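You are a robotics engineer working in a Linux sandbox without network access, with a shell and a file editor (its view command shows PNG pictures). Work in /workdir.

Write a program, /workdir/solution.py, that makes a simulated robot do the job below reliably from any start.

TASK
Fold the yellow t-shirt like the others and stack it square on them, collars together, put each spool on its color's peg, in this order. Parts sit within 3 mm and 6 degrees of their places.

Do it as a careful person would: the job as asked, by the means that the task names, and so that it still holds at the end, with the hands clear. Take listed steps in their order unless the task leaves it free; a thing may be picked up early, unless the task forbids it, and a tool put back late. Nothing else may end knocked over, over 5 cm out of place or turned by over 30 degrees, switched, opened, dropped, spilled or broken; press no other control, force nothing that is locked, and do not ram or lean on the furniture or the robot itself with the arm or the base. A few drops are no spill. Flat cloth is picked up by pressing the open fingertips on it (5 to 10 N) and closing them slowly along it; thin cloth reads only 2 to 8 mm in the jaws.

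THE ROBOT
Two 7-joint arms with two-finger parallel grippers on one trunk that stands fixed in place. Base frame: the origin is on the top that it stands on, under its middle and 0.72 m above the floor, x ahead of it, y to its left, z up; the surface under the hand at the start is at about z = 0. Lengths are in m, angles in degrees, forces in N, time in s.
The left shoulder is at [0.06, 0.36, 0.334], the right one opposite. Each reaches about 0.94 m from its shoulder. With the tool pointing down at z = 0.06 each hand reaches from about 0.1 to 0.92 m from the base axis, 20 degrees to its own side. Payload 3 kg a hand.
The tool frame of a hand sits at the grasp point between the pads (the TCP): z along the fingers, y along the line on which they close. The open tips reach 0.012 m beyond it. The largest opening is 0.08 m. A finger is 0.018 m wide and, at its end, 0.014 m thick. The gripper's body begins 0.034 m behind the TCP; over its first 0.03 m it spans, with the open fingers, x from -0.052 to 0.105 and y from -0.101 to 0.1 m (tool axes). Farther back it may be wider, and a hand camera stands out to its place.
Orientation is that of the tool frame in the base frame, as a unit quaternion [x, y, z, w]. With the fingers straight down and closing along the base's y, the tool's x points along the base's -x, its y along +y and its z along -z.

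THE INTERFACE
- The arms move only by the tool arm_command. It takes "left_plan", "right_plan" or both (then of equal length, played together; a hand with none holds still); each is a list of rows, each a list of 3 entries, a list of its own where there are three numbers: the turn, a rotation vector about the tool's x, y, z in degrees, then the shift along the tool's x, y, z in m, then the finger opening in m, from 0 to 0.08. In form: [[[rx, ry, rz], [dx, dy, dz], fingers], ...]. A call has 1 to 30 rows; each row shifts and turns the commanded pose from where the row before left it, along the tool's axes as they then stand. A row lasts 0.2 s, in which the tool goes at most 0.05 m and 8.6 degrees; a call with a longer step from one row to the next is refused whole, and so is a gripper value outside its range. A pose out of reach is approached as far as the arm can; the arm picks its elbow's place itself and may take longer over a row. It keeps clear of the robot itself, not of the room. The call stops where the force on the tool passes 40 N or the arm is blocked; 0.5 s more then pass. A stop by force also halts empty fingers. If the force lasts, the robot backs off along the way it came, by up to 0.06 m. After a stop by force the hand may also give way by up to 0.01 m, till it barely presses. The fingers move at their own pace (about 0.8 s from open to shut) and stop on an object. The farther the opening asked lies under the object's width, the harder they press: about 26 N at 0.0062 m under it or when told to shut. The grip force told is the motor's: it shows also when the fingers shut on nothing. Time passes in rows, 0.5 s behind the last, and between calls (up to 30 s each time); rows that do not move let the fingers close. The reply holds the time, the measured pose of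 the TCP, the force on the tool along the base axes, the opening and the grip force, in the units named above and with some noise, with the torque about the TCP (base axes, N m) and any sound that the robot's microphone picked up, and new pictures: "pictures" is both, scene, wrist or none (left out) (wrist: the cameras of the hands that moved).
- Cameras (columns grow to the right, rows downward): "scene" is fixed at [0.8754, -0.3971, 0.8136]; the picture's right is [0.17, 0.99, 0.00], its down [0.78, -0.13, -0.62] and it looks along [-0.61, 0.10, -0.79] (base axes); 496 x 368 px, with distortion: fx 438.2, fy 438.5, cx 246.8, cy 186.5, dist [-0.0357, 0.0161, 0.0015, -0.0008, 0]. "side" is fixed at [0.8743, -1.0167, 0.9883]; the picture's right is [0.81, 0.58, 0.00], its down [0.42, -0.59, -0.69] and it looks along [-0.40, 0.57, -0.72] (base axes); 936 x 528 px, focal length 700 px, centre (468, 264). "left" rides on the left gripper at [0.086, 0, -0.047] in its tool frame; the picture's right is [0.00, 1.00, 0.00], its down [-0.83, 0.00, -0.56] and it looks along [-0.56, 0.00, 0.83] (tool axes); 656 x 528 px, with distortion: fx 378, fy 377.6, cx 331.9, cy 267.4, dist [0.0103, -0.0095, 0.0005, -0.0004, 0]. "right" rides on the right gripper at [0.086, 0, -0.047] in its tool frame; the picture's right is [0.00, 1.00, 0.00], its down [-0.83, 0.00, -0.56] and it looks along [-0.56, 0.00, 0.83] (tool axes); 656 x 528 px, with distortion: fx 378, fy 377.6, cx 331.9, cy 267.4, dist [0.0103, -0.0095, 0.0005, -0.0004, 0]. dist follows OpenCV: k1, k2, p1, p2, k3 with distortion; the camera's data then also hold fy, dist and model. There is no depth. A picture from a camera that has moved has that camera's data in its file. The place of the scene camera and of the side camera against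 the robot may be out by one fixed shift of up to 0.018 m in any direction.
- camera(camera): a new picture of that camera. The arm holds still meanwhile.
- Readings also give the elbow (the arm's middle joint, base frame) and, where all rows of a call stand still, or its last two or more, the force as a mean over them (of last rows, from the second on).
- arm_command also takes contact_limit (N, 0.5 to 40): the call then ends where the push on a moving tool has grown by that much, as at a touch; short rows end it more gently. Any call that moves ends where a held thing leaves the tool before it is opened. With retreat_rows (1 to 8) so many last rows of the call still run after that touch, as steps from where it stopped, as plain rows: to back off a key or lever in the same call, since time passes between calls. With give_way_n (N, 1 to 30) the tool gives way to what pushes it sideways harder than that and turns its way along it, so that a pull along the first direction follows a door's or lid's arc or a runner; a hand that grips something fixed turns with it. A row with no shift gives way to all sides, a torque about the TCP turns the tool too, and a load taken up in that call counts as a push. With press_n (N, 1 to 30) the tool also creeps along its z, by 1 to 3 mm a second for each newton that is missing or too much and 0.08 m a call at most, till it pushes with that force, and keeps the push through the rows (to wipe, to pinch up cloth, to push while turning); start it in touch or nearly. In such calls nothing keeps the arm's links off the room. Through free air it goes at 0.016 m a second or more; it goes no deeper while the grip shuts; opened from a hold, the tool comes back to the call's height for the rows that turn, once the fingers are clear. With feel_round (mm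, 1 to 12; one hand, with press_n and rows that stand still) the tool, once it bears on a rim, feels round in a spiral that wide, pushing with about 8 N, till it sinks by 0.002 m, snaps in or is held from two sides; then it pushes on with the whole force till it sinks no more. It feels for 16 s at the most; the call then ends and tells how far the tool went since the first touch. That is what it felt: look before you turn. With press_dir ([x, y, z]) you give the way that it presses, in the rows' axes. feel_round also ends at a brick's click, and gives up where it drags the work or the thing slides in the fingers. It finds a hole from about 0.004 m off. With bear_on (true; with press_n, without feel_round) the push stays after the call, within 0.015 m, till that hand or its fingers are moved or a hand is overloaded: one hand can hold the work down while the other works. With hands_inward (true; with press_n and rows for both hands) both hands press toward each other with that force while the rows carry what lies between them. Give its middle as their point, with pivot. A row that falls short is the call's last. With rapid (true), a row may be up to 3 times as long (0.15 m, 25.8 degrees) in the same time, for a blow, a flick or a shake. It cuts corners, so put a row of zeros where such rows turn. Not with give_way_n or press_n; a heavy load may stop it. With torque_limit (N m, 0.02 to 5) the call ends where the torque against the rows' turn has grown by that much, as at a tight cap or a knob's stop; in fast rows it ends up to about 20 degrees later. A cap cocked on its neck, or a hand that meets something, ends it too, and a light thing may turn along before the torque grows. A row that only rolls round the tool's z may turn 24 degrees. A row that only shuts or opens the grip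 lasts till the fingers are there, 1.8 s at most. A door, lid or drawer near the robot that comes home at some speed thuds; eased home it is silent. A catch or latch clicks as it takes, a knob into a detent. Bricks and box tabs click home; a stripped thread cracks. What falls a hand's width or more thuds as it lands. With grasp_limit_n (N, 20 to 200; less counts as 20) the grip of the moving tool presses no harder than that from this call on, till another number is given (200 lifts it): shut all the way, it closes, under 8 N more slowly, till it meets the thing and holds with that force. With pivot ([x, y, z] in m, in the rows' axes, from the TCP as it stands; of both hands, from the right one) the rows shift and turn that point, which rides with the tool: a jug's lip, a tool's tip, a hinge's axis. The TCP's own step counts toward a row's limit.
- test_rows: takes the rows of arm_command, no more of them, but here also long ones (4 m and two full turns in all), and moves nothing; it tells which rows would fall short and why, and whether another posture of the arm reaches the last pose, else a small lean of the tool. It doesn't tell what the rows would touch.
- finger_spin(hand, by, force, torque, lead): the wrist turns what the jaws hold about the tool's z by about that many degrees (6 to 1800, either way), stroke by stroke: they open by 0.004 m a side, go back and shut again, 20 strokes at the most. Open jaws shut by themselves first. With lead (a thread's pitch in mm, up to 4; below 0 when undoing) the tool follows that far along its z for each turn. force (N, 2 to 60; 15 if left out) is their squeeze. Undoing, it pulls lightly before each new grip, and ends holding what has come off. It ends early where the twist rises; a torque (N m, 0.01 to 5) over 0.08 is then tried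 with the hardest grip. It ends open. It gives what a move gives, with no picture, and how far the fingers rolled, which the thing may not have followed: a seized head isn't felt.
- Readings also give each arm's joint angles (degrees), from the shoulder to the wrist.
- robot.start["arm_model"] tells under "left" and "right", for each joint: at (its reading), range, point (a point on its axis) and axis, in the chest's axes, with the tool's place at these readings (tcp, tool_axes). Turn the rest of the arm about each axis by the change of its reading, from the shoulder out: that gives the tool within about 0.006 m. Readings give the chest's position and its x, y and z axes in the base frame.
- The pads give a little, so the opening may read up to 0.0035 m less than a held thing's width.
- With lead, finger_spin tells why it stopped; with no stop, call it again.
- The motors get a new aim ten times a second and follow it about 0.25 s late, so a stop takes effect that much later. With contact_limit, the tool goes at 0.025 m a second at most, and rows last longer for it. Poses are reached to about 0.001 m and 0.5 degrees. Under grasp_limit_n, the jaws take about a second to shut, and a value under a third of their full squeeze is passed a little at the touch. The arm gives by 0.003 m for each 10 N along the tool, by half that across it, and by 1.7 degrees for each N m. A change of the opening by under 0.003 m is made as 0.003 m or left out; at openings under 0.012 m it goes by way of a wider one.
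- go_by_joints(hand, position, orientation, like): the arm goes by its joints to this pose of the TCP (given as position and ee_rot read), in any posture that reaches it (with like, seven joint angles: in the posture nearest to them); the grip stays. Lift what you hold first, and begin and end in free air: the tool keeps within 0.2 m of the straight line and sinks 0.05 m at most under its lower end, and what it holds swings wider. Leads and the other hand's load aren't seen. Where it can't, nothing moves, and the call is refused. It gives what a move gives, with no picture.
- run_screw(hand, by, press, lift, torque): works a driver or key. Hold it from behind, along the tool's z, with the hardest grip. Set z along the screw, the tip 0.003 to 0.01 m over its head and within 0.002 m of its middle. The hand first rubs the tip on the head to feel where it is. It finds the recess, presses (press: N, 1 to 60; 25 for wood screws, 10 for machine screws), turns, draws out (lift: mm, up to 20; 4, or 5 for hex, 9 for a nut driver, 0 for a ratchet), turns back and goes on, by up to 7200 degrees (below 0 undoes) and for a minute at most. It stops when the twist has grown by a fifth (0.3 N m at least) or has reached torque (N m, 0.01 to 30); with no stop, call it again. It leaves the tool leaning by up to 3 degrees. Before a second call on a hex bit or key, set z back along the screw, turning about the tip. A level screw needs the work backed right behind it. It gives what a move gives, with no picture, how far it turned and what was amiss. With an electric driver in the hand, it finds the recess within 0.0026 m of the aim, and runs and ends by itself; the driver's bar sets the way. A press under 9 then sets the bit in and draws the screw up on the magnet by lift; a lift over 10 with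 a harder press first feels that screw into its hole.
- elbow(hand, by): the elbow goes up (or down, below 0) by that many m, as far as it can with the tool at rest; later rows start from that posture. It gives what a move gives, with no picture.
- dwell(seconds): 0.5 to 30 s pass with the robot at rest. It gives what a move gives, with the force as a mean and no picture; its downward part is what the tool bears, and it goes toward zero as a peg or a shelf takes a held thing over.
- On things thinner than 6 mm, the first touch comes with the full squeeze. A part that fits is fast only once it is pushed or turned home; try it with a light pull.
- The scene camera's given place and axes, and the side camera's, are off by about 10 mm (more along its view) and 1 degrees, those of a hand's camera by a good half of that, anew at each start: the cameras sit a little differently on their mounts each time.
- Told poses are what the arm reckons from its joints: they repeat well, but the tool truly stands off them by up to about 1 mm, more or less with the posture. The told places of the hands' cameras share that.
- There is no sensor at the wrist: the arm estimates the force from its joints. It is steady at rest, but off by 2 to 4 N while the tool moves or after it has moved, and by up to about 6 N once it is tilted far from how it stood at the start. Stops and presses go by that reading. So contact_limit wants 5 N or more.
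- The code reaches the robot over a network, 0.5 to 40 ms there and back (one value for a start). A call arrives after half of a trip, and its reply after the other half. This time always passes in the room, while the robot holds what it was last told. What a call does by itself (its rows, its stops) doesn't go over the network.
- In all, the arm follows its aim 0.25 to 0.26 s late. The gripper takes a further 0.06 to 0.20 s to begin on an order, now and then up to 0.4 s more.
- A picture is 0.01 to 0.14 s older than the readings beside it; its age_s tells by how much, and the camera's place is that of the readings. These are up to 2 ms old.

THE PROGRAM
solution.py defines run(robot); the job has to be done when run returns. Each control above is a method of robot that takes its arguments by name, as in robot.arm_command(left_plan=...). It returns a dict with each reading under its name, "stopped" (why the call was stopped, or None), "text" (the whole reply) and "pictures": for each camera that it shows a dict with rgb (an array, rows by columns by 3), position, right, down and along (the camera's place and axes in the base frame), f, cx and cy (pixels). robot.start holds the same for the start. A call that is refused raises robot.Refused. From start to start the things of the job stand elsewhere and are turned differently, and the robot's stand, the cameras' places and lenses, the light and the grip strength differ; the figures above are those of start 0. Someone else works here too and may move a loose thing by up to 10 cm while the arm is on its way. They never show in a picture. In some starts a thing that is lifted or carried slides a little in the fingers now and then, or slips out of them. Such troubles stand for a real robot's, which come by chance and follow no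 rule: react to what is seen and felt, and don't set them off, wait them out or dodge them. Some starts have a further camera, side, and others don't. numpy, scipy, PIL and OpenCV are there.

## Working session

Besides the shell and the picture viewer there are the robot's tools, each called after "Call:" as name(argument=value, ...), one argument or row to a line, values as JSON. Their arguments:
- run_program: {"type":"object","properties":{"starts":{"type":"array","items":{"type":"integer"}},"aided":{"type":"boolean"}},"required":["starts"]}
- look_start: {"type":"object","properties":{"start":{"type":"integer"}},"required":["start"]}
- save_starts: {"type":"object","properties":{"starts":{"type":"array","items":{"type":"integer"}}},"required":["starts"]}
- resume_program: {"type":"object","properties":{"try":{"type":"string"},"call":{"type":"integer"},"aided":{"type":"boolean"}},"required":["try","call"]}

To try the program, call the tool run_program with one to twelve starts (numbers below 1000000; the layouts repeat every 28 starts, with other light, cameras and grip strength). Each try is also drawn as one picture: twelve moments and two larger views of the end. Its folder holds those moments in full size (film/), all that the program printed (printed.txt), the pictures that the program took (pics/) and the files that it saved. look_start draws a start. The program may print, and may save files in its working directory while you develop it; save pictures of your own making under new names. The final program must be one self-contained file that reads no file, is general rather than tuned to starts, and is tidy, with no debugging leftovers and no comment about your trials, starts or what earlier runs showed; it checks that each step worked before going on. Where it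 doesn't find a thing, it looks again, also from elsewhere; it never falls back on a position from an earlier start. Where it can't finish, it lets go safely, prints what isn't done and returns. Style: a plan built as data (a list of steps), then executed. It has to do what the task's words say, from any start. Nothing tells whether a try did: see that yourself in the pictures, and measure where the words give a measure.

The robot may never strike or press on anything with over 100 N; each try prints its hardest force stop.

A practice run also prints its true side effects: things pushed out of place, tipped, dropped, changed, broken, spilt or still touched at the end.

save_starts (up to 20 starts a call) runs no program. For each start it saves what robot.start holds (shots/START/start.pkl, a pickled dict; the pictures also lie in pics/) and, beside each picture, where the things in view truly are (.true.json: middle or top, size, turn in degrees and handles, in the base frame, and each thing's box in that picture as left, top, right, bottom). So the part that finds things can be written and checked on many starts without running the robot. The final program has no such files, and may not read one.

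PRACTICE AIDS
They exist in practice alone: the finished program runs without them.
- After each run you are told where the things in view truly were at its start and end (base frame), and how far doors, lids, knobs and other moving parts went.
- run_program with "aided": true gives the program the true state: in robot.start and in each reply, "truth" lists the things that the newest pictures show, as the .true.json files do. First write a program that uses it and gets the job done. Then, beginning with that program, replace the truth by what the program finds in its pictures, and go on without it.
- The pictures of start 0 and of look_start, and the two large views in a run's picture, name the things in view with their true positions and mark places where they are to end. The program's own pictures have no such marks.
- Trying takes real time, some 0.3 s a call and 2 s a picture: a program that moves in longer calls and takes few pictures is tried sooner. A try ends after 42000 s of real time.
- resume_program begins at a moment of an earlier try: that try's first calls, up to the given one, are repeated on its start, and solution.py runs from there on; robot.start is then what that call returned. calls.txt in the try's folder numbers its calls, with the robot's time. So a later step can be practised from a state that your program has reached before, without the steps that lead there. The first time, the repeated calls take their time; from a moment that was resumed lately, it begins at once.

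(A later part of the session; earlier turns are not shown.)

```bash
cd /workdir; cat dev/t_neck.py dev/t_pk2.py; cat dev/p6_parts.py dev/p7_spools.py
```

```text
from common import *
import re
for d in sorted(glob.glob('/workdir/runs/%s_start*'%sys.argv[1])):
    V=[vload(f) for f in sorted(glob.glob(d+'/v*l.pkl'))]
    k=max(i for i,v in enumerate(V) if v.position[2]>.48); st,v=V[k],V[k+1]
    if not st.truth: continue
    y0=named(V[0],'yellow')[0]; yc=y0['neck'][1]
    y=named(st,'yellow')[0]; o=yellow_outline(st,np.array([.365,yc,0]),0.008); f=Frame(np.array([y['neck'][0],y['neck'][1],0]),0)
    e=[o.across(f,s) for s in (0.04,0.1,0.2,0.3,0.4)]
    b=named(v,'blue t-shirt')[0]; y2=named(v,'yellow')[0]; g=Frame(np.array(b['centre']),b['yaw']-90)
    n=g.local(np.array(y2['neck'])); c=g.local(np.array(y2['centre']))
    print(d[-7:],'shift %.3f'%(y['neck'][1]-yc),'edges',' '.join('%4d/%3d'%(a*1000,b*1000) for a,b in e),'| end neck s %4d t %4d z %.3f centre %3d %3d'%(n[0]*1000,n[1]*1000,y2['neck'][2],c[0]*1000,c[1]*1000), y2['lies_open'])
# t_pk2.py RUN [starts]: strip before, packet after (unaided runs; pile from the layout's saved truth)
from common import *
import re
sys.path.insert(0,'/workdir')
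import json
from piles import PILES
def pile_of(s,L):
    if s in PILES: x,y,a=PILES[s]; return Frame(np.array([x,y,0]),a-90)
    m=re.search(r'#PILE.*?array\(\[([^\]]*)\]\), angle=(?:np.float64\()?([-\d.]+)',L); return Frame(np.array(eval(m.group(1))),float(m.group(2)))
run=sys.argv[1]; S=list(map(int,sys.argv[2:])) or sorted(int(d.split('start')[1]) for d in glob.glob(f'/workdir/runs/{run}_start*')); ims=[]
for s in S:
    d=f'/workdir/runs/{run}_start{s}'; V=[vload(f) for f in sorted(glob.glob(d+'/v*l.pkl'))]
    f=pile_of(s,open(d+'/log.txt').read()); k=max(i for i,v in enumerate(V) if v.position[2]>.48); st=V[k]; v=V[k+1]
    ss,tt=np.mgrid[-150:160:1,-140:140:1]*.001
    im=v.sample(f.point(ss[...,None],tt[...,None],0.058))[0].copy()
    P=lambda s_,t_:(int((t_+.14)/.001),int((s_+.15)/.001))
    cv2.rectangle(im,P(-.1145,-.0945),P(.1145,.0945),(255,0,0),1); cv2.putText(im,str(s),(5,20),0,.7,(255,255,255),2)
    o=yellow_outline(v,f.origin,.058,(.5,.5)); lo,hi=o.bounds(f)
    c=yellow_outline(st,np.array([.365,-.05,0])).centre
    sp=Plan(st,[.365,c[1]],(.496,.224),.004,.0016).rgb
    ims.append(np.hstack([sp,im]))
    L=open(d+'/log.txt').read(); st_log=L[L.index('#STEP lay'):L.index('#STEP have')] if '#STEP have' in L else ''
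    gaps=re.findall(r'gap=(0\.00\d+)',st_log)
    print(s,'s %.3f %.3f t %.3f %.3f'%(lo[0]+.1145,hi[0]-.1145,lo[1]+.0945,hi[1]-.0945),'w',[round(float(np.ptp(o.across(f,x))),3) for x in(-.06,0,.08)],[g[4:] for g in gaps])
while len(ims)%4: ims.append(0*ims[0])
cv2.imwrite('../pics/a.png',np.vstack([np.hstack(ims[i:i+4]) for i in range(0,len(ims),4)])[...,::-1])


# ---------------------------------------------------------------- finding spools and pegs

SPOOL_RADIUS, SPOOL_HEIGHT = 0.0155, 0.044
DISC_RADIUS, BOARD_HEIGHT, PEG_HEIGHT = 0.021, 0.021, 0.057     # each peg stands on a disc of its colour
BOARD_MARGIN = 0.028                                            # from the outer pegs to the board's edge
WOOD_TINT = np.array([0.25, -0.45])                             # of a spool's flanges, against white
SPOKES = np.array([heading(angle) for angle in range(0, 360, 4)])


def ring(centre, radii):
    return centre + SPOKES[:, None] * np.reshape(radii, (-1, 1))


def fit_circle(view, centre, radius):
    """The centre of the level circle of about that radius near a point, and the share of its rim that shows."""
    for slack in (0.004, 0.0015):
        radii = np.arange(radius - slack, radius + slack, 0.0001)
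        rgb, seen = view.sample(ring(centre, radii))
        contrast = np.linalg.norm(gaussian_filter1d(rgb.astype(float), 3, axis=1, order=1), axis=2)
        usable = seen.all(axis=1) & (contrast.max(axis=1) > 0.8)
        if usable.sum() < 20:
            return centre, 0.0
        rim = SPOKES[usable, :2] * radii[contrast.argmax(axis=1)][usable, None]
        limits = np.array([0.01, 0.01, 0.0008])         # of the shift, and of the growth that blur gives a bright disc
        fit = least_squares(lambda change: np.linalg.norm(rim - change[:2], axis=1) - radius - change[2], np.zeros(3),
                            bounds=(-limits, limits), loss="cauchy", f_scale=slack / 6, x_scale=0.001)
        centre = centre + at_height(fit.x, 0)
    return centre, (np.abs(fit.fun) < 0.0006).sum() / len(SPOKES)


def peaks(plan, score, least, apart):
    """The places where the score is over least and the best within apart."""
    best = cv2.dilate(score, disc(round(apart / plan.cell)))
    found = []
    for point in plan.points(np.argwhere((score == best) & (score > least))[:, ::-1]):
        if all(distance(point, other) > apart for other in found):
            found.append(point)
    return found


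def local_mean(values, region):
    return cv2.filter2D(values.astype(np.float32), -1, (region / region.sum()).astype(np.float32))


def ring_mean(plan, values, inner, outer):
    reach = math.ceil(outer / plan.cell)
    radii = np.hypot(*np.mgrid[-reach:reach + 1, -reach:reach + 1]) * plan.cell
    return local_mean(values, (radii >= inner) & (radii <= outer))


def is_wood(hsv):
    return (hsv[..., 0] >= 7) & (hsv[..., 0] <= 27) & (hsv[..., 1] > 55) & (hsv[..., 2] > 70)


def spool_tops(view, centre, floor, size=(0.6, 1.0)):
    """The tops of the spools that stand at that height: light wooden discs with a dark hole."""
    plan = Plan(view, centre, size, floor + SPOOL_HEIGHT)
    bright = plan.hsv[..., 2]
    hole = 1 - ring_mean(plan, bright, 0, 0.002) / (ring_mean(plan, bright, 0.007, 0.012) + 1)
    wooden = ring_mean(plan, is_wood(plan.hsv) & plan.seen, 0.007, 0.012)
    tops = []
    for point in peaks(plan, hole * (wooden > 0.8) * plan.seen, 0.3, 0.015):
        top, share = fit_circle(view, point, SPOOL_RADIUS)
        sharp = hole[plan.index(point)] > 0.9 - np.linalg.norm(point - view.position)     # distance blurs the hole
        if sharp and share > 0.45 and distance(top, point) < 0.0025:
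            tops.append(top)
    return tops


def seen_at(view, points, z):
    """Where the lines of sight to points cross the level plane at height z."""
    return points + (view.position - points) * ((z - points[..., 2:]) / (view.position[2] - points[..., 2:]))


def tint(colour):
    """A colour's leaning to red and to blue, whatever its brightness."""
    levels = np.log(np.asarray(colour, np.float32) + 4)
    return levels[..., [0, 2]] - levels[..., [1]]


@dataclass(eq=False)
class Spool:
    """A loose spool; if it lies on its side, angle is the heading of its axis."""
    middle: np.ndarray
    angle: float = None

    @property
    def top(self):
        return self.middle + (SPOOL_HEIGHT / 2 if self.angle is None else SPOOL_RADIUS) * UP

    def thread(self, view, spools):
        """The colours of its thread, where no spool's top hides it."""
        if self.angle is None:
            toward = at_height(view.position - self.middle, 0)
            facing = SPOKES[SPOKES @ toward > 0.75 * np.linalg.norm(toward)]
            points = self.middle + 0.9 * SPOOL_RADIUS * facing[:, None] + np.linspace(-0.013, 0.011, 25)[:, None] * UP
        else:
            s, t = np.mgrid[-10:11, -5:6][..., None] * 0.001
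            points = Frame(self.middle, self.angle).point(s, t, self.top[2] - 0.003)
        rgb, seen = view.sample(points)
        for top, depth in itertools.product([spool.top for spool in spools if spool.angle is None], (0, 0.006)):
            off_top = (seen_at(view, points, top[2] - depth) - top)[..., :2]
            seen &= np.linalg.norm(off_top, axis=-1) > SPOOL_RADIUS + 0.0005
        return rgb[seen]


def lying_spools(view, centre, floor, size, white, standing):
    """The spools that lie on their side at that height: two wooden flanges with no wood between or beside them."""
    plan = Plan(view, centre, size, floor + 1.4 * SPOOL_RADIUS, cell=0.0015)
    wood = np.clip((0.36 - np.linalg.norm(tint(plan.rgb) - tint(white) - WOOD_TINT, axis=2)) / 0.15, 0, 1)
    wood = (wood * np.clip(plan.hsv[..., 2] / white.max() * 7 - 2.2, 0, 1) * plan.seen).astype(np.float32)
    for top in standing:
        ends = plan.cells(seen_at(view, np.array([top, top - SPOOL_HEIGHT * UP]), plan.z))
        cv2.line(wood, *ends.round().astype(int).tolist(), 0, round(2.4 * SPOOL_RADIUS / plan.cell))
    grid, angles, scores = np.moveaxis(np.mgrid[-20:21, -20:21], 0, -1) * plan.cell, range(-90, 90, 6), []
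    for angle in angles:
        s, t = np.moveaxis(Frame(np.zeros(2), angle).local(grid), -1, 0)
        flanges = [(np.abs(s - end) < 0.0018) & (np.abs(t) < 0.0145) for end in (-0.02, 0.02)]
        bare = (np.abs(s) < 0.014) & (np.abs(t) < 0.02) | (np.abs(s) < 0.022) & (np.abs(np.abs(t) - 0.02) < 0.002)
        scores.append(np.minimum(*(local_mean(wood, flange) for flange in flanges)) - 1.5 * local_mean(wood, bare))
    best = np.argmax(scores, axis=0)
    return [Spool(at_height(point, floor + SPOOL_RADIUS), angles[best[plan.index(point)]])
            for point in peaks(plan, np.max(scores, axis=0), 0.35, 0.028)]


@dataclass(eq=False)
class Peg:
    foot: np.ndarray
    colour: np.ndarray
    filled: bool = False

    def name(self, white):
        hue, saturation, _ = cv2.cvtColor(np.float32([[self.colour / white]]), cv2.COLOR_RGB2HSV)[0, 0]
        hues = {"red": 0, "orange": 30, "yellow": 56, "green": 130, "blue": 216, "purple": 280}
        return "white" if saturation < 0.2 else min(hues, key=lambda name: abs((hue - hues[name] + 180) % 360 - 180))


def find_pegs(view, centre):
    """The pegs' feet and colours: bright discs on a dark board."""
    plan = Plan(view, centre, (0.6, 0.6), BOARD_HEIGHT)
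    bright = plan.hsv[..., 2]
    step = 1 - ring_mean(plan, bright, DISC_RADIUS + 0.001, DISC_RADIUS + 0.004) / (
        ring_mean(plan, bright, DISC_RADIUS - 0.004, DISC_RADIUS - 0.001) + 1)
    fits = [fit_circle(view, point, DISC_RADIUS) for point in peaks(plan, step * plan.seen, 0.2, DISC_RADIUS)]
    return [Peg(foot, np.median(view.sample(ring(foot, [0.012, 0.015, 0.018]))[0], axis=(0, 1)))
            for foot, share in fits if share > 0.6]


def palest(pegs):
    return min((peg.colour for peg in pegs), key=lambda colour: np.linalg.norm(tint(colour)))


def match_colours(threads, pegs):
    """The index of the thread that belongs to each empty peg; thread is paler than paint, the more so seen aslant."""
    white, empty = tint(palest(pegs)), [peg for peg in pegs if not peg.filled]
    strengths = np.linspace(0.3, 1.0, 15)[:, None]
    unlike = np.array([[np.linalg.norm(tint(thread) - white - strengths * (tint(peg.colour) - white), axis=1).min()
                        for thread in threads] for peg in empty]).reshape(len(empty), len(threads))
    pairs = zip(*linear_sum_assignment(unlike ** 2))
    return {empty[row]: column for row, column in pairs if unlike[row, column] < 0.45}


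# ---------------------------------------------------------------- spools

RIGHT_SHOULDER = np.array([0.06, -0.36, 0.334])
SPOOL_PITCH = 30.0          # leaning the fingers back lets the right hand reach the pegs close to its shoulder
SPOOL_OPENING = 0.044
FLOORS = (0.0, BOARD_HEIGHT)
GRIP_DEPTH = 0.007          # the TCP's depth under a standing spool's top
SAFE_HEIGHT = 0.085         # of the TCP: below it the hand goes down only by feel
CARRY_HEIGHT = 0.113        # of the TCP: a carried spool's foot then clears the spools on the pegs
TIPPING_PITCHES = (-24.0, 62.0)     # a lying spool that is taken at the first stands on its foot at the second


def box(*spans):
    """Points throughout a box, close enough together that nothing 0.02 thick fits between them."""
    return np.array(list(itertools.product(*(np.linspace(a, b, math.ceil((b - a) / 0.012) + 1) for a, b in spans))))


HAND_SHAPE = np.vstack([box((-0.024, 0.024), (-0.1, 0.1), (-0.1, -0.034)),          # the body, in the tool frame
                        box((-0.052, -0.03), (-0.021, 0.021), (-0.09, -0.045)),     # the box on its back
                        box((0.065, 0.105), (-0.022, 0.022), (-0.07, -0.034)),      # the camera
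                        box((-0.045, 0.045), (-0.09, 0.045), (-0.15, -0.105))])     # the wrist


def bearing(point):
    """The heading of a point from the right shoulder."""
    return math.degrees(math.atan2(point[1] - RIGHT_SHOULDER[1], point[0] - RIGHT_SHOULDER[0]))


def board_middle(job):
    return np.mean([peg.foot for peg in job.pegs], axis=0)


def off_board(job, points):
    """How far points lie outside the board, which reaches a margin beyond its outer pegs."""
    centre, size, angle = cv2.minAreaRect(np.float32([peg.foot[:2] for peg in job.pegs]))
    return (np.abs(Frame(np.array(centre), angle).local(points)) - np.divide(size, 2)).max(axis=-1) - BOARD_MARGIN


def floor_at(job, point):
    """The height of what lies under a point: the board or the table."""
    return BOARD_HEIGHT if off_board(job, point) < 0.004 else 0.0


def free_spot(job):
    """A clear place on the table for a spool, where the shirt lay."""
    spots = [at_height(job.middle + [x, y, 0], 0) for x in (0.05, 0.12) for y in (-0.04, 0.04, 0.12)]
    return max(spots, key=lambda spot: min([0.16] + [distance(spot, spool.middle) for spool in job.spools.values()]))


def measure_pegs(job):
    """Find the pegs; look from one place after another till there is one for each spool in view."""
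    def overview(view):
        pegs = find_pegs(view, beside)
        if not pegs:
            raise NotSeen("no peg is in view")
        return pegs, len(spool_tops(view, beside, 0.0))

    rig, beside = job.rig, job.middle + [-0.05, -0.38, 0]
    rig.move({"left": [REST["left"]]})
    pegs, spools = rig.search("right", lookouts(beside, 0.4), overview)
    centre = np.mean([peg.foot for peg in pegs], axis=0)
    for pose in lookouts(centre, 0.27):
        rig.attempt({"right": [pose]})
        pegs = max(find_pegs(rig.look("right"), centre), pegs, key=len)
        if len(pegs) >= spools:
            break
    job.pegs = sorted(pegs, key=lambda peg: peg.foot[0])


def follow_board(job, view):
    """The board is loose: move the pegs to where the view shows it now. Returns the empty pegs that it shows."""
    found, shown = find_pegs(view, board_middle(job)), {}
    for peg in job.pegs:
        unlike = [np.linalg.norm(tint(other.colour) - tint(peg.colour)) for other in found]
        if not peg.filled and min(unlike, default=1) < 0.35:
            shown[peg] = found[np.argmin(unlike)].foot
    if shown:
        was, now = np.array([peg.foot for peg in shown]), np.array(list(shown.values()))
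        a, b = ((points - points.mean(axis=0)) @ [1, 1j, 0] for points in (was, now))
        turn = Rotation.from_rotvec(np.angle(np.vdot(a, b)) * UP)
        for peg in job.pegs:
            peg.foot = shown.get(peg, now.mean(axis=0) + turn.apply(peg.foot - was.mean(axis=0)))
    return shown


def standing_tops(job, view, centre, size=(0.6, 1.0)):
    """The tops of all upright spools in a view: on the table, on the board and on the pegs."""
    return [top for floor in FLOORS for top in spool_tops(view, centre, floor, size) if floor_at(job, top) == floor]


def loose_spools(job, view, centre, size=(0.6, 1.0), lying=False):
    """The spools in a view that stand off the pegs, or those that lie."""
    tops = standing_tops(job, view, centre, size)
    if not lying:
        return [Spool(top - SPOOL_HEIGHT / 2 * UP) for top in tops
                if all(distance(top, peg.foot) > 0.012 for peg in job.pegs)]
    tops += [peg.foot + SPOOL_HEIGHT * UP for peg in job.pegs if peg.filled]
    return [spool for floor in FLOORS for spool in lying_spools(view, centre, floor, size, palest(job.pegs), tops)
            if floor_at(job, spool.middle) == floor]


def confirmed(sightings):
    """The spools that were sighted more than once in the same place."""
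    spools = []
    for first, second in itertools.combinations(sightings, 2):
        if (distance(first.middle, second.middle) < (0.005 if first.angle is None else 0.012)
                and all(distance(first.middle, spool.middle) > 0.025 for spool in spools)):
            spools.append(first)
    return spools


def review_board(job):
    """Find the board again, and see which pegs bear a spool."""
    def find(view):
        shown = follow_board(job, view)
        tops = spool_tops(view, board_middle(job), BOARD_HEIGHT)
        if not shown and not tops:
            raise NotSeen("the board is not in view")
        for peg in job.pegs:
            peg.filled |= peg not in shown and any(distance(top, peg.foot) < 0.008 for top in tops)

    job.rig.move({"left": [REST["left"]]})
    job.rig.search("right", lookouts(board_middle(job) + [0.02, 0, 0], 0.33), find)


def survey(job):
    """Find the loose spools, and tell by their thread which peg each belongs to."""
    review_board(job)
    rig, area = job.rig, at_height(board_middle(job), 0.02) + [0.17, 0, 0]
    wanted, centre = sum(not peg.filled for peg in job.pegs), area + [-0.11, 0.2, 0]
    poses = [overlooking(area + [0.02, 0, 0], 0.46)]
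    poses += [aimed_at(area + [0.01, 0, 0], 0.38, down(0, 28, roll)) for roll in (30, -30)]
    poses += [overlooking(area + [x, y, 0], 0.38) for x, y in
              ((-0.1, -0.08), (-0.14, 0.08), (0, 0.26), (-0.16, 0.32), (-0.14, 0.46), (0, 0.5))]
    views, upright, lying = [], [], []
    job.spools = {}
    for pose in poses:
        if len(job.spools) == wanted:
            break
        rig.attempt({"right": [pose]})
        views.append(rig.look("right"))
        upright += loose_spools(job, views[-1], centre)
        if len(views) >= 3:
            spools = confirmed(upright)
            if len(spools) < wanted:
                lying += [loose_spools(job, view, centre, lying=True) for view in views[len(lying):]]
                spools += confirmed(sum(lying, []))
            threads = {spool: np.concatenate([spool.thread(view, spools) for view in views]) for spool in spools}
            spools = [spool for spool in spools if len(threads[spool]) > 100]
            matches = match_colours([np.median(threads[spool], axis=0) for spool in spools], job.pegs)
            job.spools = {peg: spools[index] for peg, index in matches.items()}


def clearance(job, pose, spools):
    """How near the hand at that pose comes to the table, the board, a peg or one of the spools."""
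    fingers = [(x, side * (pose.opening / 2 + y), z) for x in (-0.009, 0, 0.009) for side in (-1, 1)
               for y, z in ((0, TIP), (0.007, TIP), (0.014, TIP), (0, -0.006), (0.015, -0.006), (0.026, -0.025))]
    points = pose.position + pose.rotation.apply(np.vstack([fingers, HAND_SHAPE]))
    posts = [(peg.foot + SPOOL_HEIGHT * UP, SPOOL_RADIUS) if peg.filled else (at_height(peg.foot, PEG_HEIGHT), 0.011)
             for peg in job.pegs]
    posts += [(spool.top + along * heading(spool.angle or 0), SPOOL_RADIUS) for spool in spools
              for along in ([0] if spool.angle is None else [-0.012, 0.012])]
    gaps = [np.maximum(np.linalg.norm((points - top)[:, :2], axis=1) - radius, points[:, 2] - top[2])
            for top, radius in posts]
    return np.min(gaps + [points[:, 2], np.maximum(off_board(job, points), points[:, 2] - BOARD_HEIGHT)])


def alike(first, second):
    return (np.linalg.norm(first.position - second.position) < 0.008
            and (first.rotation.inv() * second.rotation).magnitude() < math.radians(17))


def best_pose(job, poses, enough):
    """Of the poses that the hand can come down to, the first with enough room round it, else the roomiest."""
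    poses = [pose for pose in poses if not any(alike(pose, missed) for missed in job.missed_grips)]
    room = [min(clearance(job, pose, job.spools.values()), enough) for pose in poses]
    for index in np.argsort(np.negative(room), kind="stable")[:40]:
        if room[index] > 0 and job.rig.can_follow({"right": [lifted(poses[index], 0.13), poses[index]]}):
            return poses[index]
    raise Blocked("the hand has no room there, or cannot reach it")


def upright_grips(position):
    """The poses that hold a standing spool at a position, the least turned first."""
    yaws = sorted(range(-100, 101, 10), key=lambda yaw: abs(yaw + 21))
    return [Pose(position, down(yaw, SPOOL_PITCH), SPOOL_OPENING) for yaw in yaws if abs(yaw - bearing(position)) < 100]


def check_grip(rig):
    if rig.pose("right").opening < 0.02:
        raise StepFailed("the spool is not in the fingers")


def grasp(job, grip, spool):
    """Come down on a spool, grip it and lift it; returns where its middle is in the tool frame."""
    rig = job.rig
    trouble = (rig.attempt({"right": [lifted(grip, SAFE_HEIGHT)]})
               or rig.attempt({"right": [grip]}, step=0.002, contact_limit=10))
    if trouble:
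        job.missed_grips.append(grip)
        raise StepFailed(trouble)
    rig.move({"right": [Pose(opening=grip.opening - 0.01), Pose(opening=0.0), Pose()]})
    check_grip(rig)
    hand = rig.pose("right")
    rig.move({"right": [Pose(at_height(hand.position, CARRY_HEIGHT))]}, step=0.03)
    return hand.rotation.inv().apply(spool.middle - hand.position) * [1, 0, 1]


def carry_to(rig, point, rotations):
    """Carry the held spool over a point, keeping well out from the shoulder, and turn it through the rotations."""
    here, height = rig.pose("right").position, CARRY_HEIGHT + 0.01
    outward = max(0.0, 0.35 - distance(here, RIGHT_SHOULDER)) * heading(bearing(here))
    path = [Pose(at_height(here, height)), Pose(at_height(here + outward, height))]
    rig.move({"right": path + [Pose(at_height(point, height), rotation) for rotation in rotations]}, step=0.03)
    check_grip(rig)


def set_down(rig, z):
    """Lower the held spool till it touches, the TCP to z at most; let it go and draw the hand back."""
    rig.attempt({"right": [Pose(at_height(rig.pose("right").position, z))]}, contact_limit=7)
    hand = rig.pose("right")
    back = hand.position - 0.03 * hand.rotation.apply([0, 0, 1])
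    rig.move({"right": [Pose(opening=hand.opening + 0.014), Pose(), Pose(), Pose(), Pose(back), Pose(back + 0.1 * UP),
                        Pose(rotation=down(0, SPOOL_PITCH))]}, step=0.03)


def lying_grips(spool):
    """The poses that take a lying spool: those that can tip it up, and others, across it or by its ends."""
    def turned(turns):
        facing = bearing(spool.middle)
        offsets = [(spool.angle + turn - facing + 180) % 360 - 180 for turn in turns]
        return [facing + offset for offset in sorted(offsets, key=abs) if abs(offset) < 105]

    place, rolls = spool.middle + 0.006 * UP, (0, 12, -12, 22, -22)
    tipping = [Pose(place - 0.009 * heading(yaw), down(yaw, TIPPING_PITCHES[0], roll), SPOOL_OPENING)
               for roll in rolls[:3] for yaw in turned((0, 180))]
    across = [Pose(place + along * heading(yaw), down(yaw, pitch, roll), 0.04)
              for along in (0, 0.012, -0.012, 0.018, -0.018) for roll in rolls for pitch in (0, 20, -20, 35)
              for yaw in turned((0, 180))]
    ends = [Pose(place + along * heading(yaw), down(yaw, pitch), 0.054) for along in (0, 0.005, -0.005)
            for pitch in (0, 20, -20, 35) for yaw in turned((90, -90))]
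    return tipping, across + ends


def move_lying_spool(job, peg):
    """Take a lying spool to a free spot; stand it up there if there was room for a grip that allows it."""
    def nearest(view):
        near = loose_spools(job, view, rough.middle, (0.1, 0.1), lying=True)
        if not near:
            raise NotSeen("the lying spool is no longer where it was")
        return min(near, key=lambda spool: distance(spool.middle, rough.middle))

    rig, rough = job.rig, job.spools.pop(peg)
    views = lookouts(rough.middle, 0.25)
    rig.unwind("right", views[0])
    spool = rig.search("right", views, nearest)
    tipping, others = lying_grips(spool)
    grip, spot = best_pose(job, tipping + others, 0.003), free_spot(job)
    rig.move({"right": [lifted(grip, 0.13)]})
    hold = grasp(job, grip, spool)
    if any(grip is pose for pose in tipping):
        moved = Spool(at_height(spot, SPOOL_HEIGHT / 2))
        rotations = [down(bearing(spot), pitch) for pitch in (0, TIPPING_PITCHES[1])]
    else:
        turn = bearing(spot) - bearing(spool.middle)
        moved = Spool(at_height(spot, SPOOL_RADIUS), spool.angle + turn)
        rotations = [Rotation.from_rotvec(turn * UP, degrees=True) * grip.rotation]
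    goal = moved.middle - rotations[-1].apply(hold)
    carry_to(rig, goal, rotations)
    set_down(rig, goal[2] - 0.003)
    job.spools[peg] = moved


def pick_spool(job, peg):
    """Grip the peg's standing spool and lift it; returns where its middle is in the tool frame."""
    rig, expected = job.rig, job.spools.pop(peg)
    grip = best_pose(job, upright_grips(expected.top - GRIP_DEPTH * UP), 0.008)
    rig.move({"right": [lifted(grip, 0.13), lifted(grip, SAFE_HEIGHT)]})
    seen = loose_spools(job, rig.look("right"), expected.middle, (0.2, 0.2))
    seen.sort(key=lambda spool: distance(spool.middle, expected.middle))
    if not seen or distance(seen[0].middle, expected.middle) > 0.018:
        raise NotSeen("the spool no longer stands where it did")
    grip.position = seen[0].top - GRIP_DEPTH * UP
    if clearance(job, grip, seen[1:]) < 0:
        raise StepFailed("another spool has come in the way")
    return grasp(job, grip, seen[0])


def seat_spool(job, peg, hold):
    """Bring the held spool over its peg from the board's front, lower it home and let go."""
    rig = job.rig
    seat = replace(best_pose(job, upright_grips(peg.foot + (SPOOL_HEIGHT - GRIP_DEPTH) * UP), 0.008), opening=None)
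    front = np.array([max(other.foot[0] for other in job.pegs) + 0.07, peg.foot[1], CARRY_HEIGHT])
    aside = at_height(peg.foot - 0.03 * seat.rotation.apply([1, 0, 0]), CARRY_HEIGHT)
    rig.move({"right": [Pose(front, seat.rotation), Pose(aside)]}, step=0.025)
    if peg not in follow_board(job, rig.look("right")) or distance(peg.foot, seat.position) > 0.02:
        raise NotSeen("the peg is no longer where it was")
    check_grip(rig)
    seat.position = peg.foot + SPOOL_HEIGHT / 2 * UP - seat.rotation.apply(hold)
    rig.move({"right": [raised(seat, 0.055), raised(seat, 0.046)]}, step=0.02)
    rig.attempt({"right": [raised(seat, 0.003)]}, contact_limit=6)
    for width in (2, 5):
        if rig.pose("right").position[2] > seat.position[2] + 0.02:
            rig.attempt({"right": [Pose()] * 10}, press_n=8, feel_round=width,
                        press_dir=seat.rotation.inv().apply(-UP).tolist())
    if rig.pose("right").position[2] > seat.position[2] + 0.02:
        raise StepFailed("the spool does not go on the peg")
    rig.move({"right": [Pose(opening=0.04), Pose(), rig.shifted("right", 0.06 * UP)]}, step=0.03)
    tops = spool_tops(rig.look("right"), peg.foot, BOARD_HEIGHT, (0.06, 0.06))
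    if not any(distance(top, peg.foot) < 0.012 for top in tops):
        raise StepFailed("the spool does not sit on the peg")
    peg.filled = True


def put_on_peg(job, peg):
    if peg not in job.spools:
        survey(job)
    if peg.filled:
        return
    if peg not in job.spools:
        raise Blocked("the spool is nowhere to be seen")
    for _ in range(2):
        if job.spools[peg].angle is not None:
            move_lying_spool(job, peg)
    if job.spools[peg].angle is not None:
        raise StepFailed("the spool could not be stood up")
    seat_spool(job, peg, pick_spool(job, peg))


def put_spool_away(job):
    """After a failure: set a spool that is still held down on the table, and forget where the spools were."""
    rig, spot, hand = job.rig, free_spot(job), job.rig.pose("right")
    job.spools = {}
    if rig.asked["right"] < 0.02 < hand.opening:
        turn = Rotation.from_rotvec((bearing(spot) - bearing(hand.position)) * UP, degrees=True)
        rig.attempt({"right": [Pose(at_height(hand.position, 0.18))]})
        rig.unwind("right", Pose(at_height(spot, 0.18), turn * hand.rotation))
        set_down(rig, SPOOL_RADIUS)
    rest_hands(job)
```

```bash
cd /workdir; for s in 88 89 90; do echo == $s; cat runs/031_start$s/log.txt | grep -A22 "#STEP lay the shirt folded" | cut -c1-420 | head -24; done
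```

```text
== 88
#STEP lay the shirt folded on the pile
t=136.4 v23 {} None | r [ 0.4699 -0.4997  0.3002] F=[-1.6 -0.5  0.6] gap=0.0796 g=0 q=-38,-6,20,128,-4,77,-16
t=139.6 v23 {} None | l [ 0.422  -0.0514  0.4517] F=[-0.1 -1.6  0.1] gap=0.0798 g=0 q=10,11,36,88,12,100,47
t=144.7 v24 {} None | l [0.3727 0.2003 0.1805] F=[ 1.9 -0.2 -1.7] gap=0.0798 g=0 q=19,-19,2,166,57,35,-118 r [ 0.3675 -0.21    0.1804] F=[1.1 1.  0. ] gap=0.0796 g=0 q=5,-21,16,167,61,39,-120
t=146.5 v24 {} None | l [0.3702 0.0424 0.0935] F=[ 0.4 -0.7 -0.5] gap=0.0798 g=0 q=33,11,12,147,96,21,-138 r [ 0.369  -0.0499  0.094 ] F=[-0.3  0.3  0.7] gap=0.0796 g=0 q=19,12,26,148,97,18,-139
t=147.4 v24 {} None | l [0.3723 0.043  0.0237] F=[-1.1 -1.  -1.6] gap=0.0798 g=0 q=34,24,11,140,110,21,-156 r [ 0.3696 -0.0512  0.0243] F=[-0.2  1.8  0.1] gap=0.0796 g=0 q=20,26,24,140,114,16,-162
t=148.9 v24 {'press_n': 7.0} None | l [0.3729 0.0381 0.0191] F=[-0.9  2.8  4.7] gap=0.0798 g=0 q=34,26,11,139,111,21,-156 r [ 0.3702 -0.0477  0.0198] F=[-0.4 -0.7  6.2] gap=0.0796 g=0 q=20,27,24,140,114,16,-162
t=150.4 v24 {'press_n': 7.0} None | l [0.3727 0.0378 0.0189] F=[-0.2  2.5  6.3] gap=0.0798 g=0 q=34,26,11,139,112,21,-156 r [ 0.3703 -0.0475  0.0197] F=[-0.8 -1.5  7.3] gap=0.0796 g=1 q=20,27,24,139,113,16,-162
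t=152.7 v24 {'press_n': 7.0} None | l [0.3727 0.0369 0.0191] F=[-0.2  0.1  6.5] gap=0.0115 g=4 q=34,26,11,139,112,21,-157 r [ 0.3699 -0.0463  0.0197] F=[-2.4  1.3  8.6] gap=0.0118 g=5 q=20,27,24,139,114,16,-162
t=154.2 v24 {} None | l [0.3723 0.0371 0.0197] F=[ 0.6 -1.  -0.4] gap=0.0069 g=26 q=34,26,11,139,111,20,-156 r [ 0.3696 -0.0461  0.0206] F=[-0.7  1.9  2.1] gap=0.0078 g=26 q=20,27,24,139,113,16,-161
t=155.1 v24 {} None | l [0.372  0.0373 0.0487] F=[ 1.4 -0.3 -2.7] gap=0.0069 g=26 q=34,20,12,142,106,20,-150 r [ 0.3698 -0.0468  0.0497] F=[ 0.7  1.  -0.6] gap=0.0076 g=26 q=19,21,26,143,107,16,-153
t=158.5 v24 {} a pose is out of reach | l [0.2799 0.0401 0.206 ] F=[ 1.1 -5.6 -0.8] gap=0.0067 g=26 q=-36,43,86,133,164,-33,-208 r [ 0.2743 -0.0469  0.2324] F=[-1.4  5.5 -5.2] gap=0.0076 g=26 q=18,-25,28,160,63,52,-85
clock: 158.5
left_position: [0.2799, 0.0401, 0.206]
left_ee_rot: [0.648, 0.699, -0.293, 0.078]
left_ft_force: [1.1, -5.6, -0.8]
left_ft_torque: [-0.15, -0.13, -0.45]
left_finger_gap: 0.0067
left_grip_force: 25.9
left_joint angles: [-36.0, 42.7, 86.1, 132.7, 163.5, -32.7, -208.5]
left_elbow: [0.2851, 0.4221, 0.563]
left hand out of reach, approached as far as the arm can: row 9 (row 9: joint 5, 6, 7 at its end (1 is at the shoulder); short by 0.029 m and 2.0 degrees)
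right_position: [0.2743, -0.0469, 0.2324]
== 89
#STEP lay the shirt folded on the pile
t=139.0 v23 {} None | r [ 0.4697 -0.5003  0.2996] F=[-0.3  0.3  0.5] gap=0.0800 g=0 q=-30,-6,13,128,-4,77,-16
t=141.3 v23 {} None | l [ 0.4214 -0.0564  0.451 ] F=[ 0.4 -2.2  1.4] gap=0.0800 g=0 q=20,11,26,87,13,100,46
t=145.8 v24 {} None | l [0.3779 0.198  0.1807] F=[1.9 0.3 1.9] gap=0.0800 g=0 q=30,-18,-10,166,52,33,-115 r [ 0.3643 -0.2143  0.18  ] F=[1.2 2.9 1.1] gap=0.0800 g=0 q=14,-22,6,169,59,36,-118
t=147.5 v24 {} None | l [0.3728 0.0364 0.0944] F=[0.4 0.  2.9] gap=0.0800 g=0 q=46,12,0,146,94,24,-136 r [ 0.369  -0.055   0.0937] F=[0.6 3.4 2.6] gap=0.0800 g=0 q=29,10,16,148,99,19,-139
t=148.4 v24 {} None | l [0.374  0.0385 0.0239] F=[0.7 1.9 1.4] gap=0.0800 g=0 q=45,24,0,140,108,25,-153 r [ 0.3702 -0.0565  0.0235] F=[0.4 2.4 2.5] gap=0.0800 g=0 q=30,24,13,142,116,20,-160
t=149.9 v24 {'press_n': 7.0} None | l [0.3741 0.0366 0.0205] F=[1.8 2.7 2.9] gap=0.0800 g=0 q=45,25,0,140,109,25,-153 r [ 0.3704 -0.0534  0.0204] F=[1.  0.9 5. ] gap=0.0800 g=0 q=30,25,13,141,116,20,-160
t=151.4 v24 {'press_n': 7.0} None | l [0.3743 0.0349 0.0192] F=[1.4 3.2 7.8] gap=0.0800 g=0 q=45,25,0,139,109,25,-153 r [ 0.3704 -0.0527  0.0196] F=[ 2.  -0.3  8.8] gap=0.0799 g=0 q=30,25,13,141,116,20,-160
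t=153.9 v24 {'press_n': 7.0} None | l [0.375  0.0341 0.0193] F=[1.2 0.9 7.1] gap=0.0136 g=4 q=45,26,0,139,109,25,-153 r [ 0.3703 -0.051   0.0192] F=[ 0.3  2.4 10.1] gap=0.0139 g=3 q=30,25,13,140,116,20,-160
t=155.8 v24 {} None | l [0.3744 0.034  0.0203] F=[0.2 0.4 2.3] gap=0.0098 g=24 q=45,25,0,139,108,25,-152 r [ 0.3705 -0.0513  0.0201] F=[2.5 2.5 3.5] gap=0.0086 g=24 q=30,25,13,141,116,20,-160
t=156.7 v24 {} None | l [0.3742 0.0346 0.0499] F=[1.3 1.4 0.9] gap=0.0098 g=24 q=45,20,1,142,103,24,-146 r [ 0.3701 -0.0511  0.0494] F=[ 2.7  3.3 -0.6] gap=0.0084 g=24 q=30,20,15,144,110,19,-152
t=160.2 v24 {} a pose is out of reach | l [0.284  0.0387 0.1882] F=[ 2.6  1.3 -0.1] gap=0.0094 g=23 q=-32,45,82,132,161,-33,-209 r [ 0.2794 -0.0495  0.2029] F=[0.  1.9 0.8] gap=0.0083 g=23 q=29,-18,18,161,64,43,-88
clock: 160.2
left_position: [0.284, 0.0387, 0.1882]
left_ee_rot: [0.659, 0.69, -0.291, 0.071]
left_ft_force: [2.6, 1.3, -0.1]
left_ft_torque: [-0.22, 0.15, -0.03]
left_finger_gap: 0.0094
left_grip_force: 23.0
left_joint angles: [-32.4, 44.7, 82.4, 131.5, 160.6, -32.8, -208.6]
left_elbow: [0.298, 0.4141, 0.551]
left hand out of reach, approached as far as the arm can: row 7 (row 7: joint 6, 7 at its end (1 is at the shoulder); short by 0.017 m and 1.0 degrees)
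right_position: [0.2794, -0.0495, 0.2029]
== 90
#STEP lay the shirt folded on the pile
t=132.7 v23 {} None | r [ 0.4701 -0.4997  0.3005] F=[-0.6  1.8  1.9] gap=0.0802 g=0 q=-32,-6,15,128,-4,77,-16
t=135.4 v23 {} None | l [ 0.4203 -0.0555  0.4514] F=[-1.5 -0.2  1.4] gap=0.0802 g=0 q=17,11,28,87,13,101,46
t=139.8 v24 {} None | l [0.3714 0.198  0.1794] F=[-1.9 -0.6  0.8] gap=0.0802 g=0 q=26,-19,-5,167,55,33,-117 r [ 0.3662 -0.2137  0.1795] F=[-1.1  0.2  1.1] gap=0.0802 g=0 q=11,-21,9,168,58,37,-119
t=142.1 v24 {} None | l [0.368  0.0402 0.0942] F=[-1.  0.  0.] gap=0.0802 g=0 q=41,11,5,147,96,22,-136 r [ 0.3674 -0.0536  0.0953] F=[-0.8  0.8  0.2] gap=0.0802 g=0 q=26,10,19,149,97,20,-138
t=143.2 v24 {} None | l [0.3693 0.0392 0.0241] F=[-2.2 -0.6 -0.2] gap=0.0802 g=0 q=41,24,4,141,111,23,-154 r [ 0.3676 -0.0545  0.0243] F=[0.  0.1 1.3] gap=0.0802 g=0 q=27,24,16,142,114,19,-160
t=144.7 v24 {'press_n': 7.0} None | l [0.3688 0.0358 0.0193] F=[-0.9  2.4  6.5] gap=0.0802 g=0 q=41,25,4,140,112,23,-155 r [ 0.368  -0.0516  0.0199] F=[-1.2 -0.7  4.9] gap=0.0802 g=0 q=28,25,16,141,114,19,-160
t=149.4 v24 {'press_n': 7.0} stopped in row 5 (left hand): the held thing left the tool; the commanded pose is now the  | l [0.3691 0.0346 0.0201] F=[-2.4  0.4  3.9] gap=0.0129 g=3 q=41,25,4,140,112,23,-155 r [ 0.369  -0.0495  0.0199] F=[-1.  -1.7  3.4] gap=0.0125 g=3 q=28,25,16,140,114,19,-160
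clock: 149.4
left_position: [0.3691, 0.0346, 0.0201]
left_ee_rot: [0.682, 0.672, -0.204, 0.202]
left_ft_force: [-2.4, 0.4, 3.9]
left_mean force: [-2.29, 1.07, 7.74]
left_ft_torque: [-0.05, -0.22, 0.28]
left_finger_gap: 0.0129
left_grip_force: 2.9
left_joint angles: [41.2, 25.1, 4.3, 139.7, 111.9, 23.3, -155.1]
left_elbow: [0.2129, 0.2181, 0.5851]
right_position: [0.369, -0.0495, 0.0199]
right_ee_rot: [-0.676, 0.679, 0.199, 0.205]
right_ft_force: [-1.0, -1.7, 3.4]
right_mean force: [-1.44, -0.6, 7.73]
right_ft_torque: [0.32, -0.09, -0.37]
```

```bash
cd /workdir; for s in 56 57 58 59; do echo == 028 $s; cat runs/028_start$s/log.txt | grep -A16 "#STEP lay the shirt folded" | grep "^t=" | sed 's/F=\[[^]]*\]//g; s/gap=[0-9.]* g=[0-9]*//g' | cut -c1-220 ; done; for s in 99 103; do echo == 031 $s; cat runs/031_start$s/log.txt | grep -A16 "#STEP lay the shirt folded" | grep "^t=" | sed 's/F=\[[^]]*\]//g; s/gap=[0-9.]* g=[0-9]*//g' | cut -c1-220 ; done
```

```text
== 028 56
t=137.6 v23 {} None | r [ 0.4703 -0.5001  0.3   ]   q=-40,-6,24,128,-4,77,-16
t=140.2 v23 {} None | l [ 0.4206 -0.1545  0.4498]   q=10,39,62,65,-11,104,68
t=145.3 v24 {} None | l [0.3694 0.105  0.1806]   q=-76,45,91,162,-55,20,-26 r [ 0.3726 -0.3084  0.1794]   q=-10,-22,9,167,49,47,-130
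t=147.1 v24 {} None | l [ 0.3702 -0.0559  0.0951]   q=-3,34,40,141,-55,-6,-4 r [ 0.3688 -0.1483  0.0939]   q=10,4,24,158,86,24,-139
t=148.9 v24 {} None | l [ 0.3691 -0.0554  0.025 ]   q=18,40,19,136,-52,-17,-6 r [ 0.3712 -0.1477  0.0245]   q=10,20,22,150,103,19,-162
t=150.4 v24 {'press_n': 7.0} None | l [ 0.3692 -0.0594  0.0195]   q=20,41,18,136,-51,-17,-6 r [ 0.3711 -0.1447  0.0197]   q=10,22,22,149,103,19,-163
t=151.9 v24 {'press_n': 7.0} None | l [ 0.3695 -0.0601  0.0193]   q=20,41,18,135,-51,-17,-6 r [ 0.3712 -0.1447  0.0196]   q=10,22,22,149,103,19,-163
t=153.4 v24 {'press_n': 7.0} None | l [ 0.3696 -0.0602  0.0191]   q=20,41,18,135,-51,-17,-6 r [ 0.3712 -0.1447  0.0196]   q=10,22,22,149,103,19,-163
t=157.4 v24 {'press_n': 7.0} stopped in row 5 (left hand): the held thing left the tool; the commanded pose is now the  | l [ 0.3703 -0.0615  0.0198]   q=21,41,17,135,-50,-18,-7 r [ 0.3709 -0.1439  0.0197]   q=10,22,22,1
== 028 57
t=135.5 v23 {} None | r [ 0.469  -0.501   0.3003]   q=-40,-7,23,128,-4,77,-17
t=138.7 v23 {} None | l [ 0.4201 -0.0535  0.4511]   q=-79,-26,105,85,36,110,28
t=143.8 v24 {} None | l [0.3706 0.2026 0.1806]   q=-11,-22,32,165,66,44,-124 r [ 0.3618 -0.2082  0.1815]   q=3,-23,18,168,63,39,-120
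t=147.6 v24 {} None | l [0.3675 0.0431 0.095 ]   q=151,-31,-111,157,29,-7,-88 r [ 0.3648 -0.0481  0.0942]   q=17,12,30,148,94,14,-134
t=149.3 v24 {} None | l [0.3668 0.0435 0.0245]   q=163,-44,-126,152,25,-16,-93 r [ 0.3654 -0.0495  0.025 ]   q=20,26,25,140,113,12,-159
t=150.8 v24 {'press_n': 7.0} None | l [0.3666 0.0409 0.0197]   q=164,-45,-127,152,25,-17,-93 r [ 0.3659 -0.0464  0.0198]   q=21,27,24,139,113,12,-160
t=152.3 v24 {'press_n': 7.0} None | l [0.3668 0.0401 0.0196]   q=164,-45,-127,152,25,-17,-93 r [ 0.3659 -0.0454  0.0196]   q=21,27,25,139,113,12,-159
t=156.1 v24 {'press_n': 7.0} stopped in row 5 (left hand): the held thing left the tool; the commanded pose is now the  | l [0.3664 0.0386 0.0199]   q=164,-46,-126,151,27,-17,-95 r [ 0.3662 -0.0446  0.0203]   q=21,27,24,
== 028 58
t=140.1 v23 {} None | r [ 0.47   -0.5004  0.2998]   q=-33,-6,16,128,-4,77,-16
t=142.7 v23 {} None | l [ 0.4205 -0.1055  0.4516]   q=19,20,34,77,9,102,53
t=147.0 v24 {} None | l [0.3723 0.1543 0.1805]   q=26,-15,4,164,62,31,-115 r [ 0.3683 -0.257   0.1799]   q=5,-22,6,169,53,40,-123
t=149.9 v24 {} None | l [ 0.3698 -0.0055  0.0935]   q=-8,28,60,144,70,-2,-116 r [ 0.3695 -0.0971  0.0949]   q=22,7,18,153,91,20,-136
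t=150.9 v24 {} None | l [ 0.3696 -0.0054  0.0237]   q=-11,53,61,140,61,-21,-123 r [ 0.3704 -0.0983  0.025 ]   q=23,22,16,146,108,18,-159
t=152.4 v24 {'press_n': 7.0} None | l [ 0.3699 -0.0083  0.0205]   q=-10,54,60,140,60,-21,-123 r [ 0.3704 -0.0944  0.0195]   q=24,23,16,144,109,18,-159
t=153.9 v24 {'press_n': 7.0} None | l [ 0.3697 -0.0085  0.0197]   q=-10,54,60,139,60,-21,-123 r [ 0.3707 -0.0943  0.0195]   q=23,23,16,144,109,18,-159
t=157.4 v24 {'press_n': 7.0} None | l [ 0.3701 -0.0097  0.0192]   q=-10,53,60,139,61,-20,-123 r [ 0.3709 -0.093   0.0194]   q=24,23,16,144,109,18,-160
t=158.9 v24 {} None | l [ 0.3696 -0.0097  0.0204]   q=-10,53,60,139,61,-20,-122 r [ 0.3705 -0.0931  0.0205]   q=24,23,16,145,109,18,-159
t=159.8 v24 {} None | l [ 0.3692 -0.0094  0.0497]   q=-9,44,61,141,65,-14,-121 r [ 0.37   -0.0936  0.0499]   q=23,17,18,148,103,18,-151
t=162.2 v24 {} None | l [ 0.2726 -0.0067  0.2619]   q=-5,-31,52,151,70,64,-83 r [ 0.2727 -0.0939  0.2621]   q=21,-34,16,164,53,60,-82
t=166.0 v24 {} None | l [0.3042 0.2779 0.2615]   q=-22,-50,18,172,48,78,-92 r [0.341  0.1958 0.2624]   q=30,19,27,109,32,57,-71
t=169.1 v24 {} None | l [0.4668 0.3482 0.0746]   q=-25,12,23,151,76,24,-141 r [0.5022 0.2679 0.0745]   q=36,56,20,80,20,35,-83
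t=172.4 v24 {} None | l [0.5271 0.3738 0.1556]   q=-24,4,18,145,55,34,-120 r [0.5616 0.2928 0.1554]   q=38,60,18,58,15,52,-76
t=175.1 v24 {} None | l [0.4235 0.4549 0.2321]   q=-37,-23,24,157,12,45,-69 r [0.5509 0.1607 0.2319]   q=55,35,-10,83,6,62,-2
== 028 59
t=143.4 v23 {} None | r [ 0.4705 -0.5002  0.3005]   q=-31,-6,14,128,-4,77,-15
t=145.9 v23 {} None | l [ 0.4211 -0.056   0.451 ]   q=12,12,34,87,11,100,47
t=150.2 v24 {} None | l [0.3763 0.2099 0.1811]   q=20,-19,-2,166,54,35,-118 r [ 0.3646 -0.202   0.1803]   q=14,-21,8,168,60,35,-118
t=153.4 v24 {} None | l [0.3714 0.0502 0.0947]   q=149,-31,-112,157,22,-6,-83 r [ 0.3695 -0.0418  0.0948]   q=29,12,19,147,93,16,-132
t=154.4 v24 {} None | l [0.3717 0.0496 0.0239]   q=162,-44,-128,153,18,-16,-88 r [ 0.3707 -0.0425  0.0253]   q=28,25,18,139,111,14,-155
t=155.9 v24 {'press_n': 7.0} None | l [0.3723 0.048  0.0215]   q=163,-44,-129,152,19,-16,-88 r [ 0.3709 -0.0403  0.0202]   q=28,26,18,138,111,14,-155
t=157.4 v24 {'press_n': 7.0} None | l [0.3726 0.0468 0.0205]   q=164,-44,-129,152,19,-15,-88 r [ 0.3707 -0.0395  0.0199]   q=28,26,18,138,111,14,-155
t=160.7 v24 {'press_n': 7.0} stopped in row 5 (left hand): the held thing left the tool; the commanded pose is now the  | l [0.3719 0.0462 0.0216]   q=163,-44,-128,152,19,-16,-88 r [ 0.3703 -0.0385  0.0204]   q=29,26,18,
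== 031 99
t=143.7 v23 {} None | r [ 0.4708 -0.5006  0.3   ]   q=-31,-6,14,128,-4,77,-15
t=147.0 v23 {} None | l [ 0.4209 -0.1536  0.4528]   q=18,32,47,65,-1,104,62
t=152.1 v24 {} None | l [0.3696 0.1032 0.179 ]   q=11,-12,28,159,71,30,-114 r [ 0.3696 -0.3068  0.1802]   q=0,-22,-2,168,44,44,-127
t=154.4 v24 {} None | l [ 0.3681 -0.0532  0.0942]   q=21,23,35,135,93,7,-130 r [ 0.3702 -0.1471  0.0957]   q=21,4,10,158,88,27,-143
t=155.3 v24 {} None | l [ 0.3698 -0.054   0.0243]   q=27,34,27,126,114,8,-156 r [ 0.3702 -0.1459  0.0248]   q=19,19,12,150,104,26,-162
t=156.8 v24 {'press_n': 7.0} None | l [ 0.3702 -0.0563  0.0203]   q=28,35,27,126,114,8,-156 r [ 0.3703 -0.1433  0.0204]   q=19,20,12,150,104,25,-163
t=158.3 v24 {'press_n': 7.0} None | l [ 0.3701 -0.0571  0.0193]   q=28,35,27,126,114,8,-156 r [ 0.3707 -0.1429  0.0201]   q=19,20,12,150,104,25,-163
t=159.9 v24 {'press_n': 7.0} None | l [ 0.37   -0.0575  0.0191]   q=28,35,27,125,114,8,-156 r [ 0.3707 -0.1429  0.0201]   q=19,20,12,150,104,25,-163
t=163.0 v24 {'press_n': 7.0} stopped in row 5 (right hand): the held thing left the tool; the commanded pose is now the | l [ 0.3709 -0.0585  0.0199]   q=28,35,27,125,114,7,-155 r [ 0.3704 -0.1421  0.021 ]   q=19,20,12,1
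== 031 103
t=135.5 v23 {} None | r [ 0.4701 -0.4999  0.3003]   q=-47,-7,30,128,-2,77,-17
t=138.1 v23 {} None | l [ 0.4223 -0.1563  0.4504]   q=15,36,53,64,-6,105,65
t=142.6 v24 {} None | l [0.3605 0.1044 0.18  ]   q=6,-15,34,161,74,31,-113 r [ 0.3716 -0.3083  0.1796]   q=-14,-22,14,167,50,49,-132
t=144.3 v24 {} None | l [ 0.3649 -0.0559  0.0937]   q=15,26,43,134,95,2,-132 r [ 0.3674 -0.1484  0.0938]   q=4,4,27,158,87,27,-143
t=146.0 v24 {} None | l [ 0.3653 -0.0559  0.0245]   q=26,35,30,126,118,6,-159 r [ 0.3677 -0.1493  0.0249]   q=2,21,27,151,102,21,-165
t=147.5 v24 {'press_n': 7.0} None | l [ 0.3661 -0.0605  0.019 ]   q=27,36,28,124,119,6,-160 r [ 0.3675 -0.1465  0.0209]   q=3,22,27,150,103,20,-166
t=149.0 v24 {'press_n': 7.0} None | l [ 0.3661 -0.0605  0.019 ]   q=27,36,28,124,119,6,-160 r [ 0.3677 -0.1451  0.0195]   q=3,23,27,150,102,20,-165
t=157.9 v24 {'press_n': 7.0} stopped in row 5 (left hand): the held thing left the tool; the commanded pose is now the  | l [ 0.3669 -0.061   0.0198]   q=26,36,29,125,116,6,-157 r [ 0.3671 -0.1444  0.0199]   q=3,22,27,15
```

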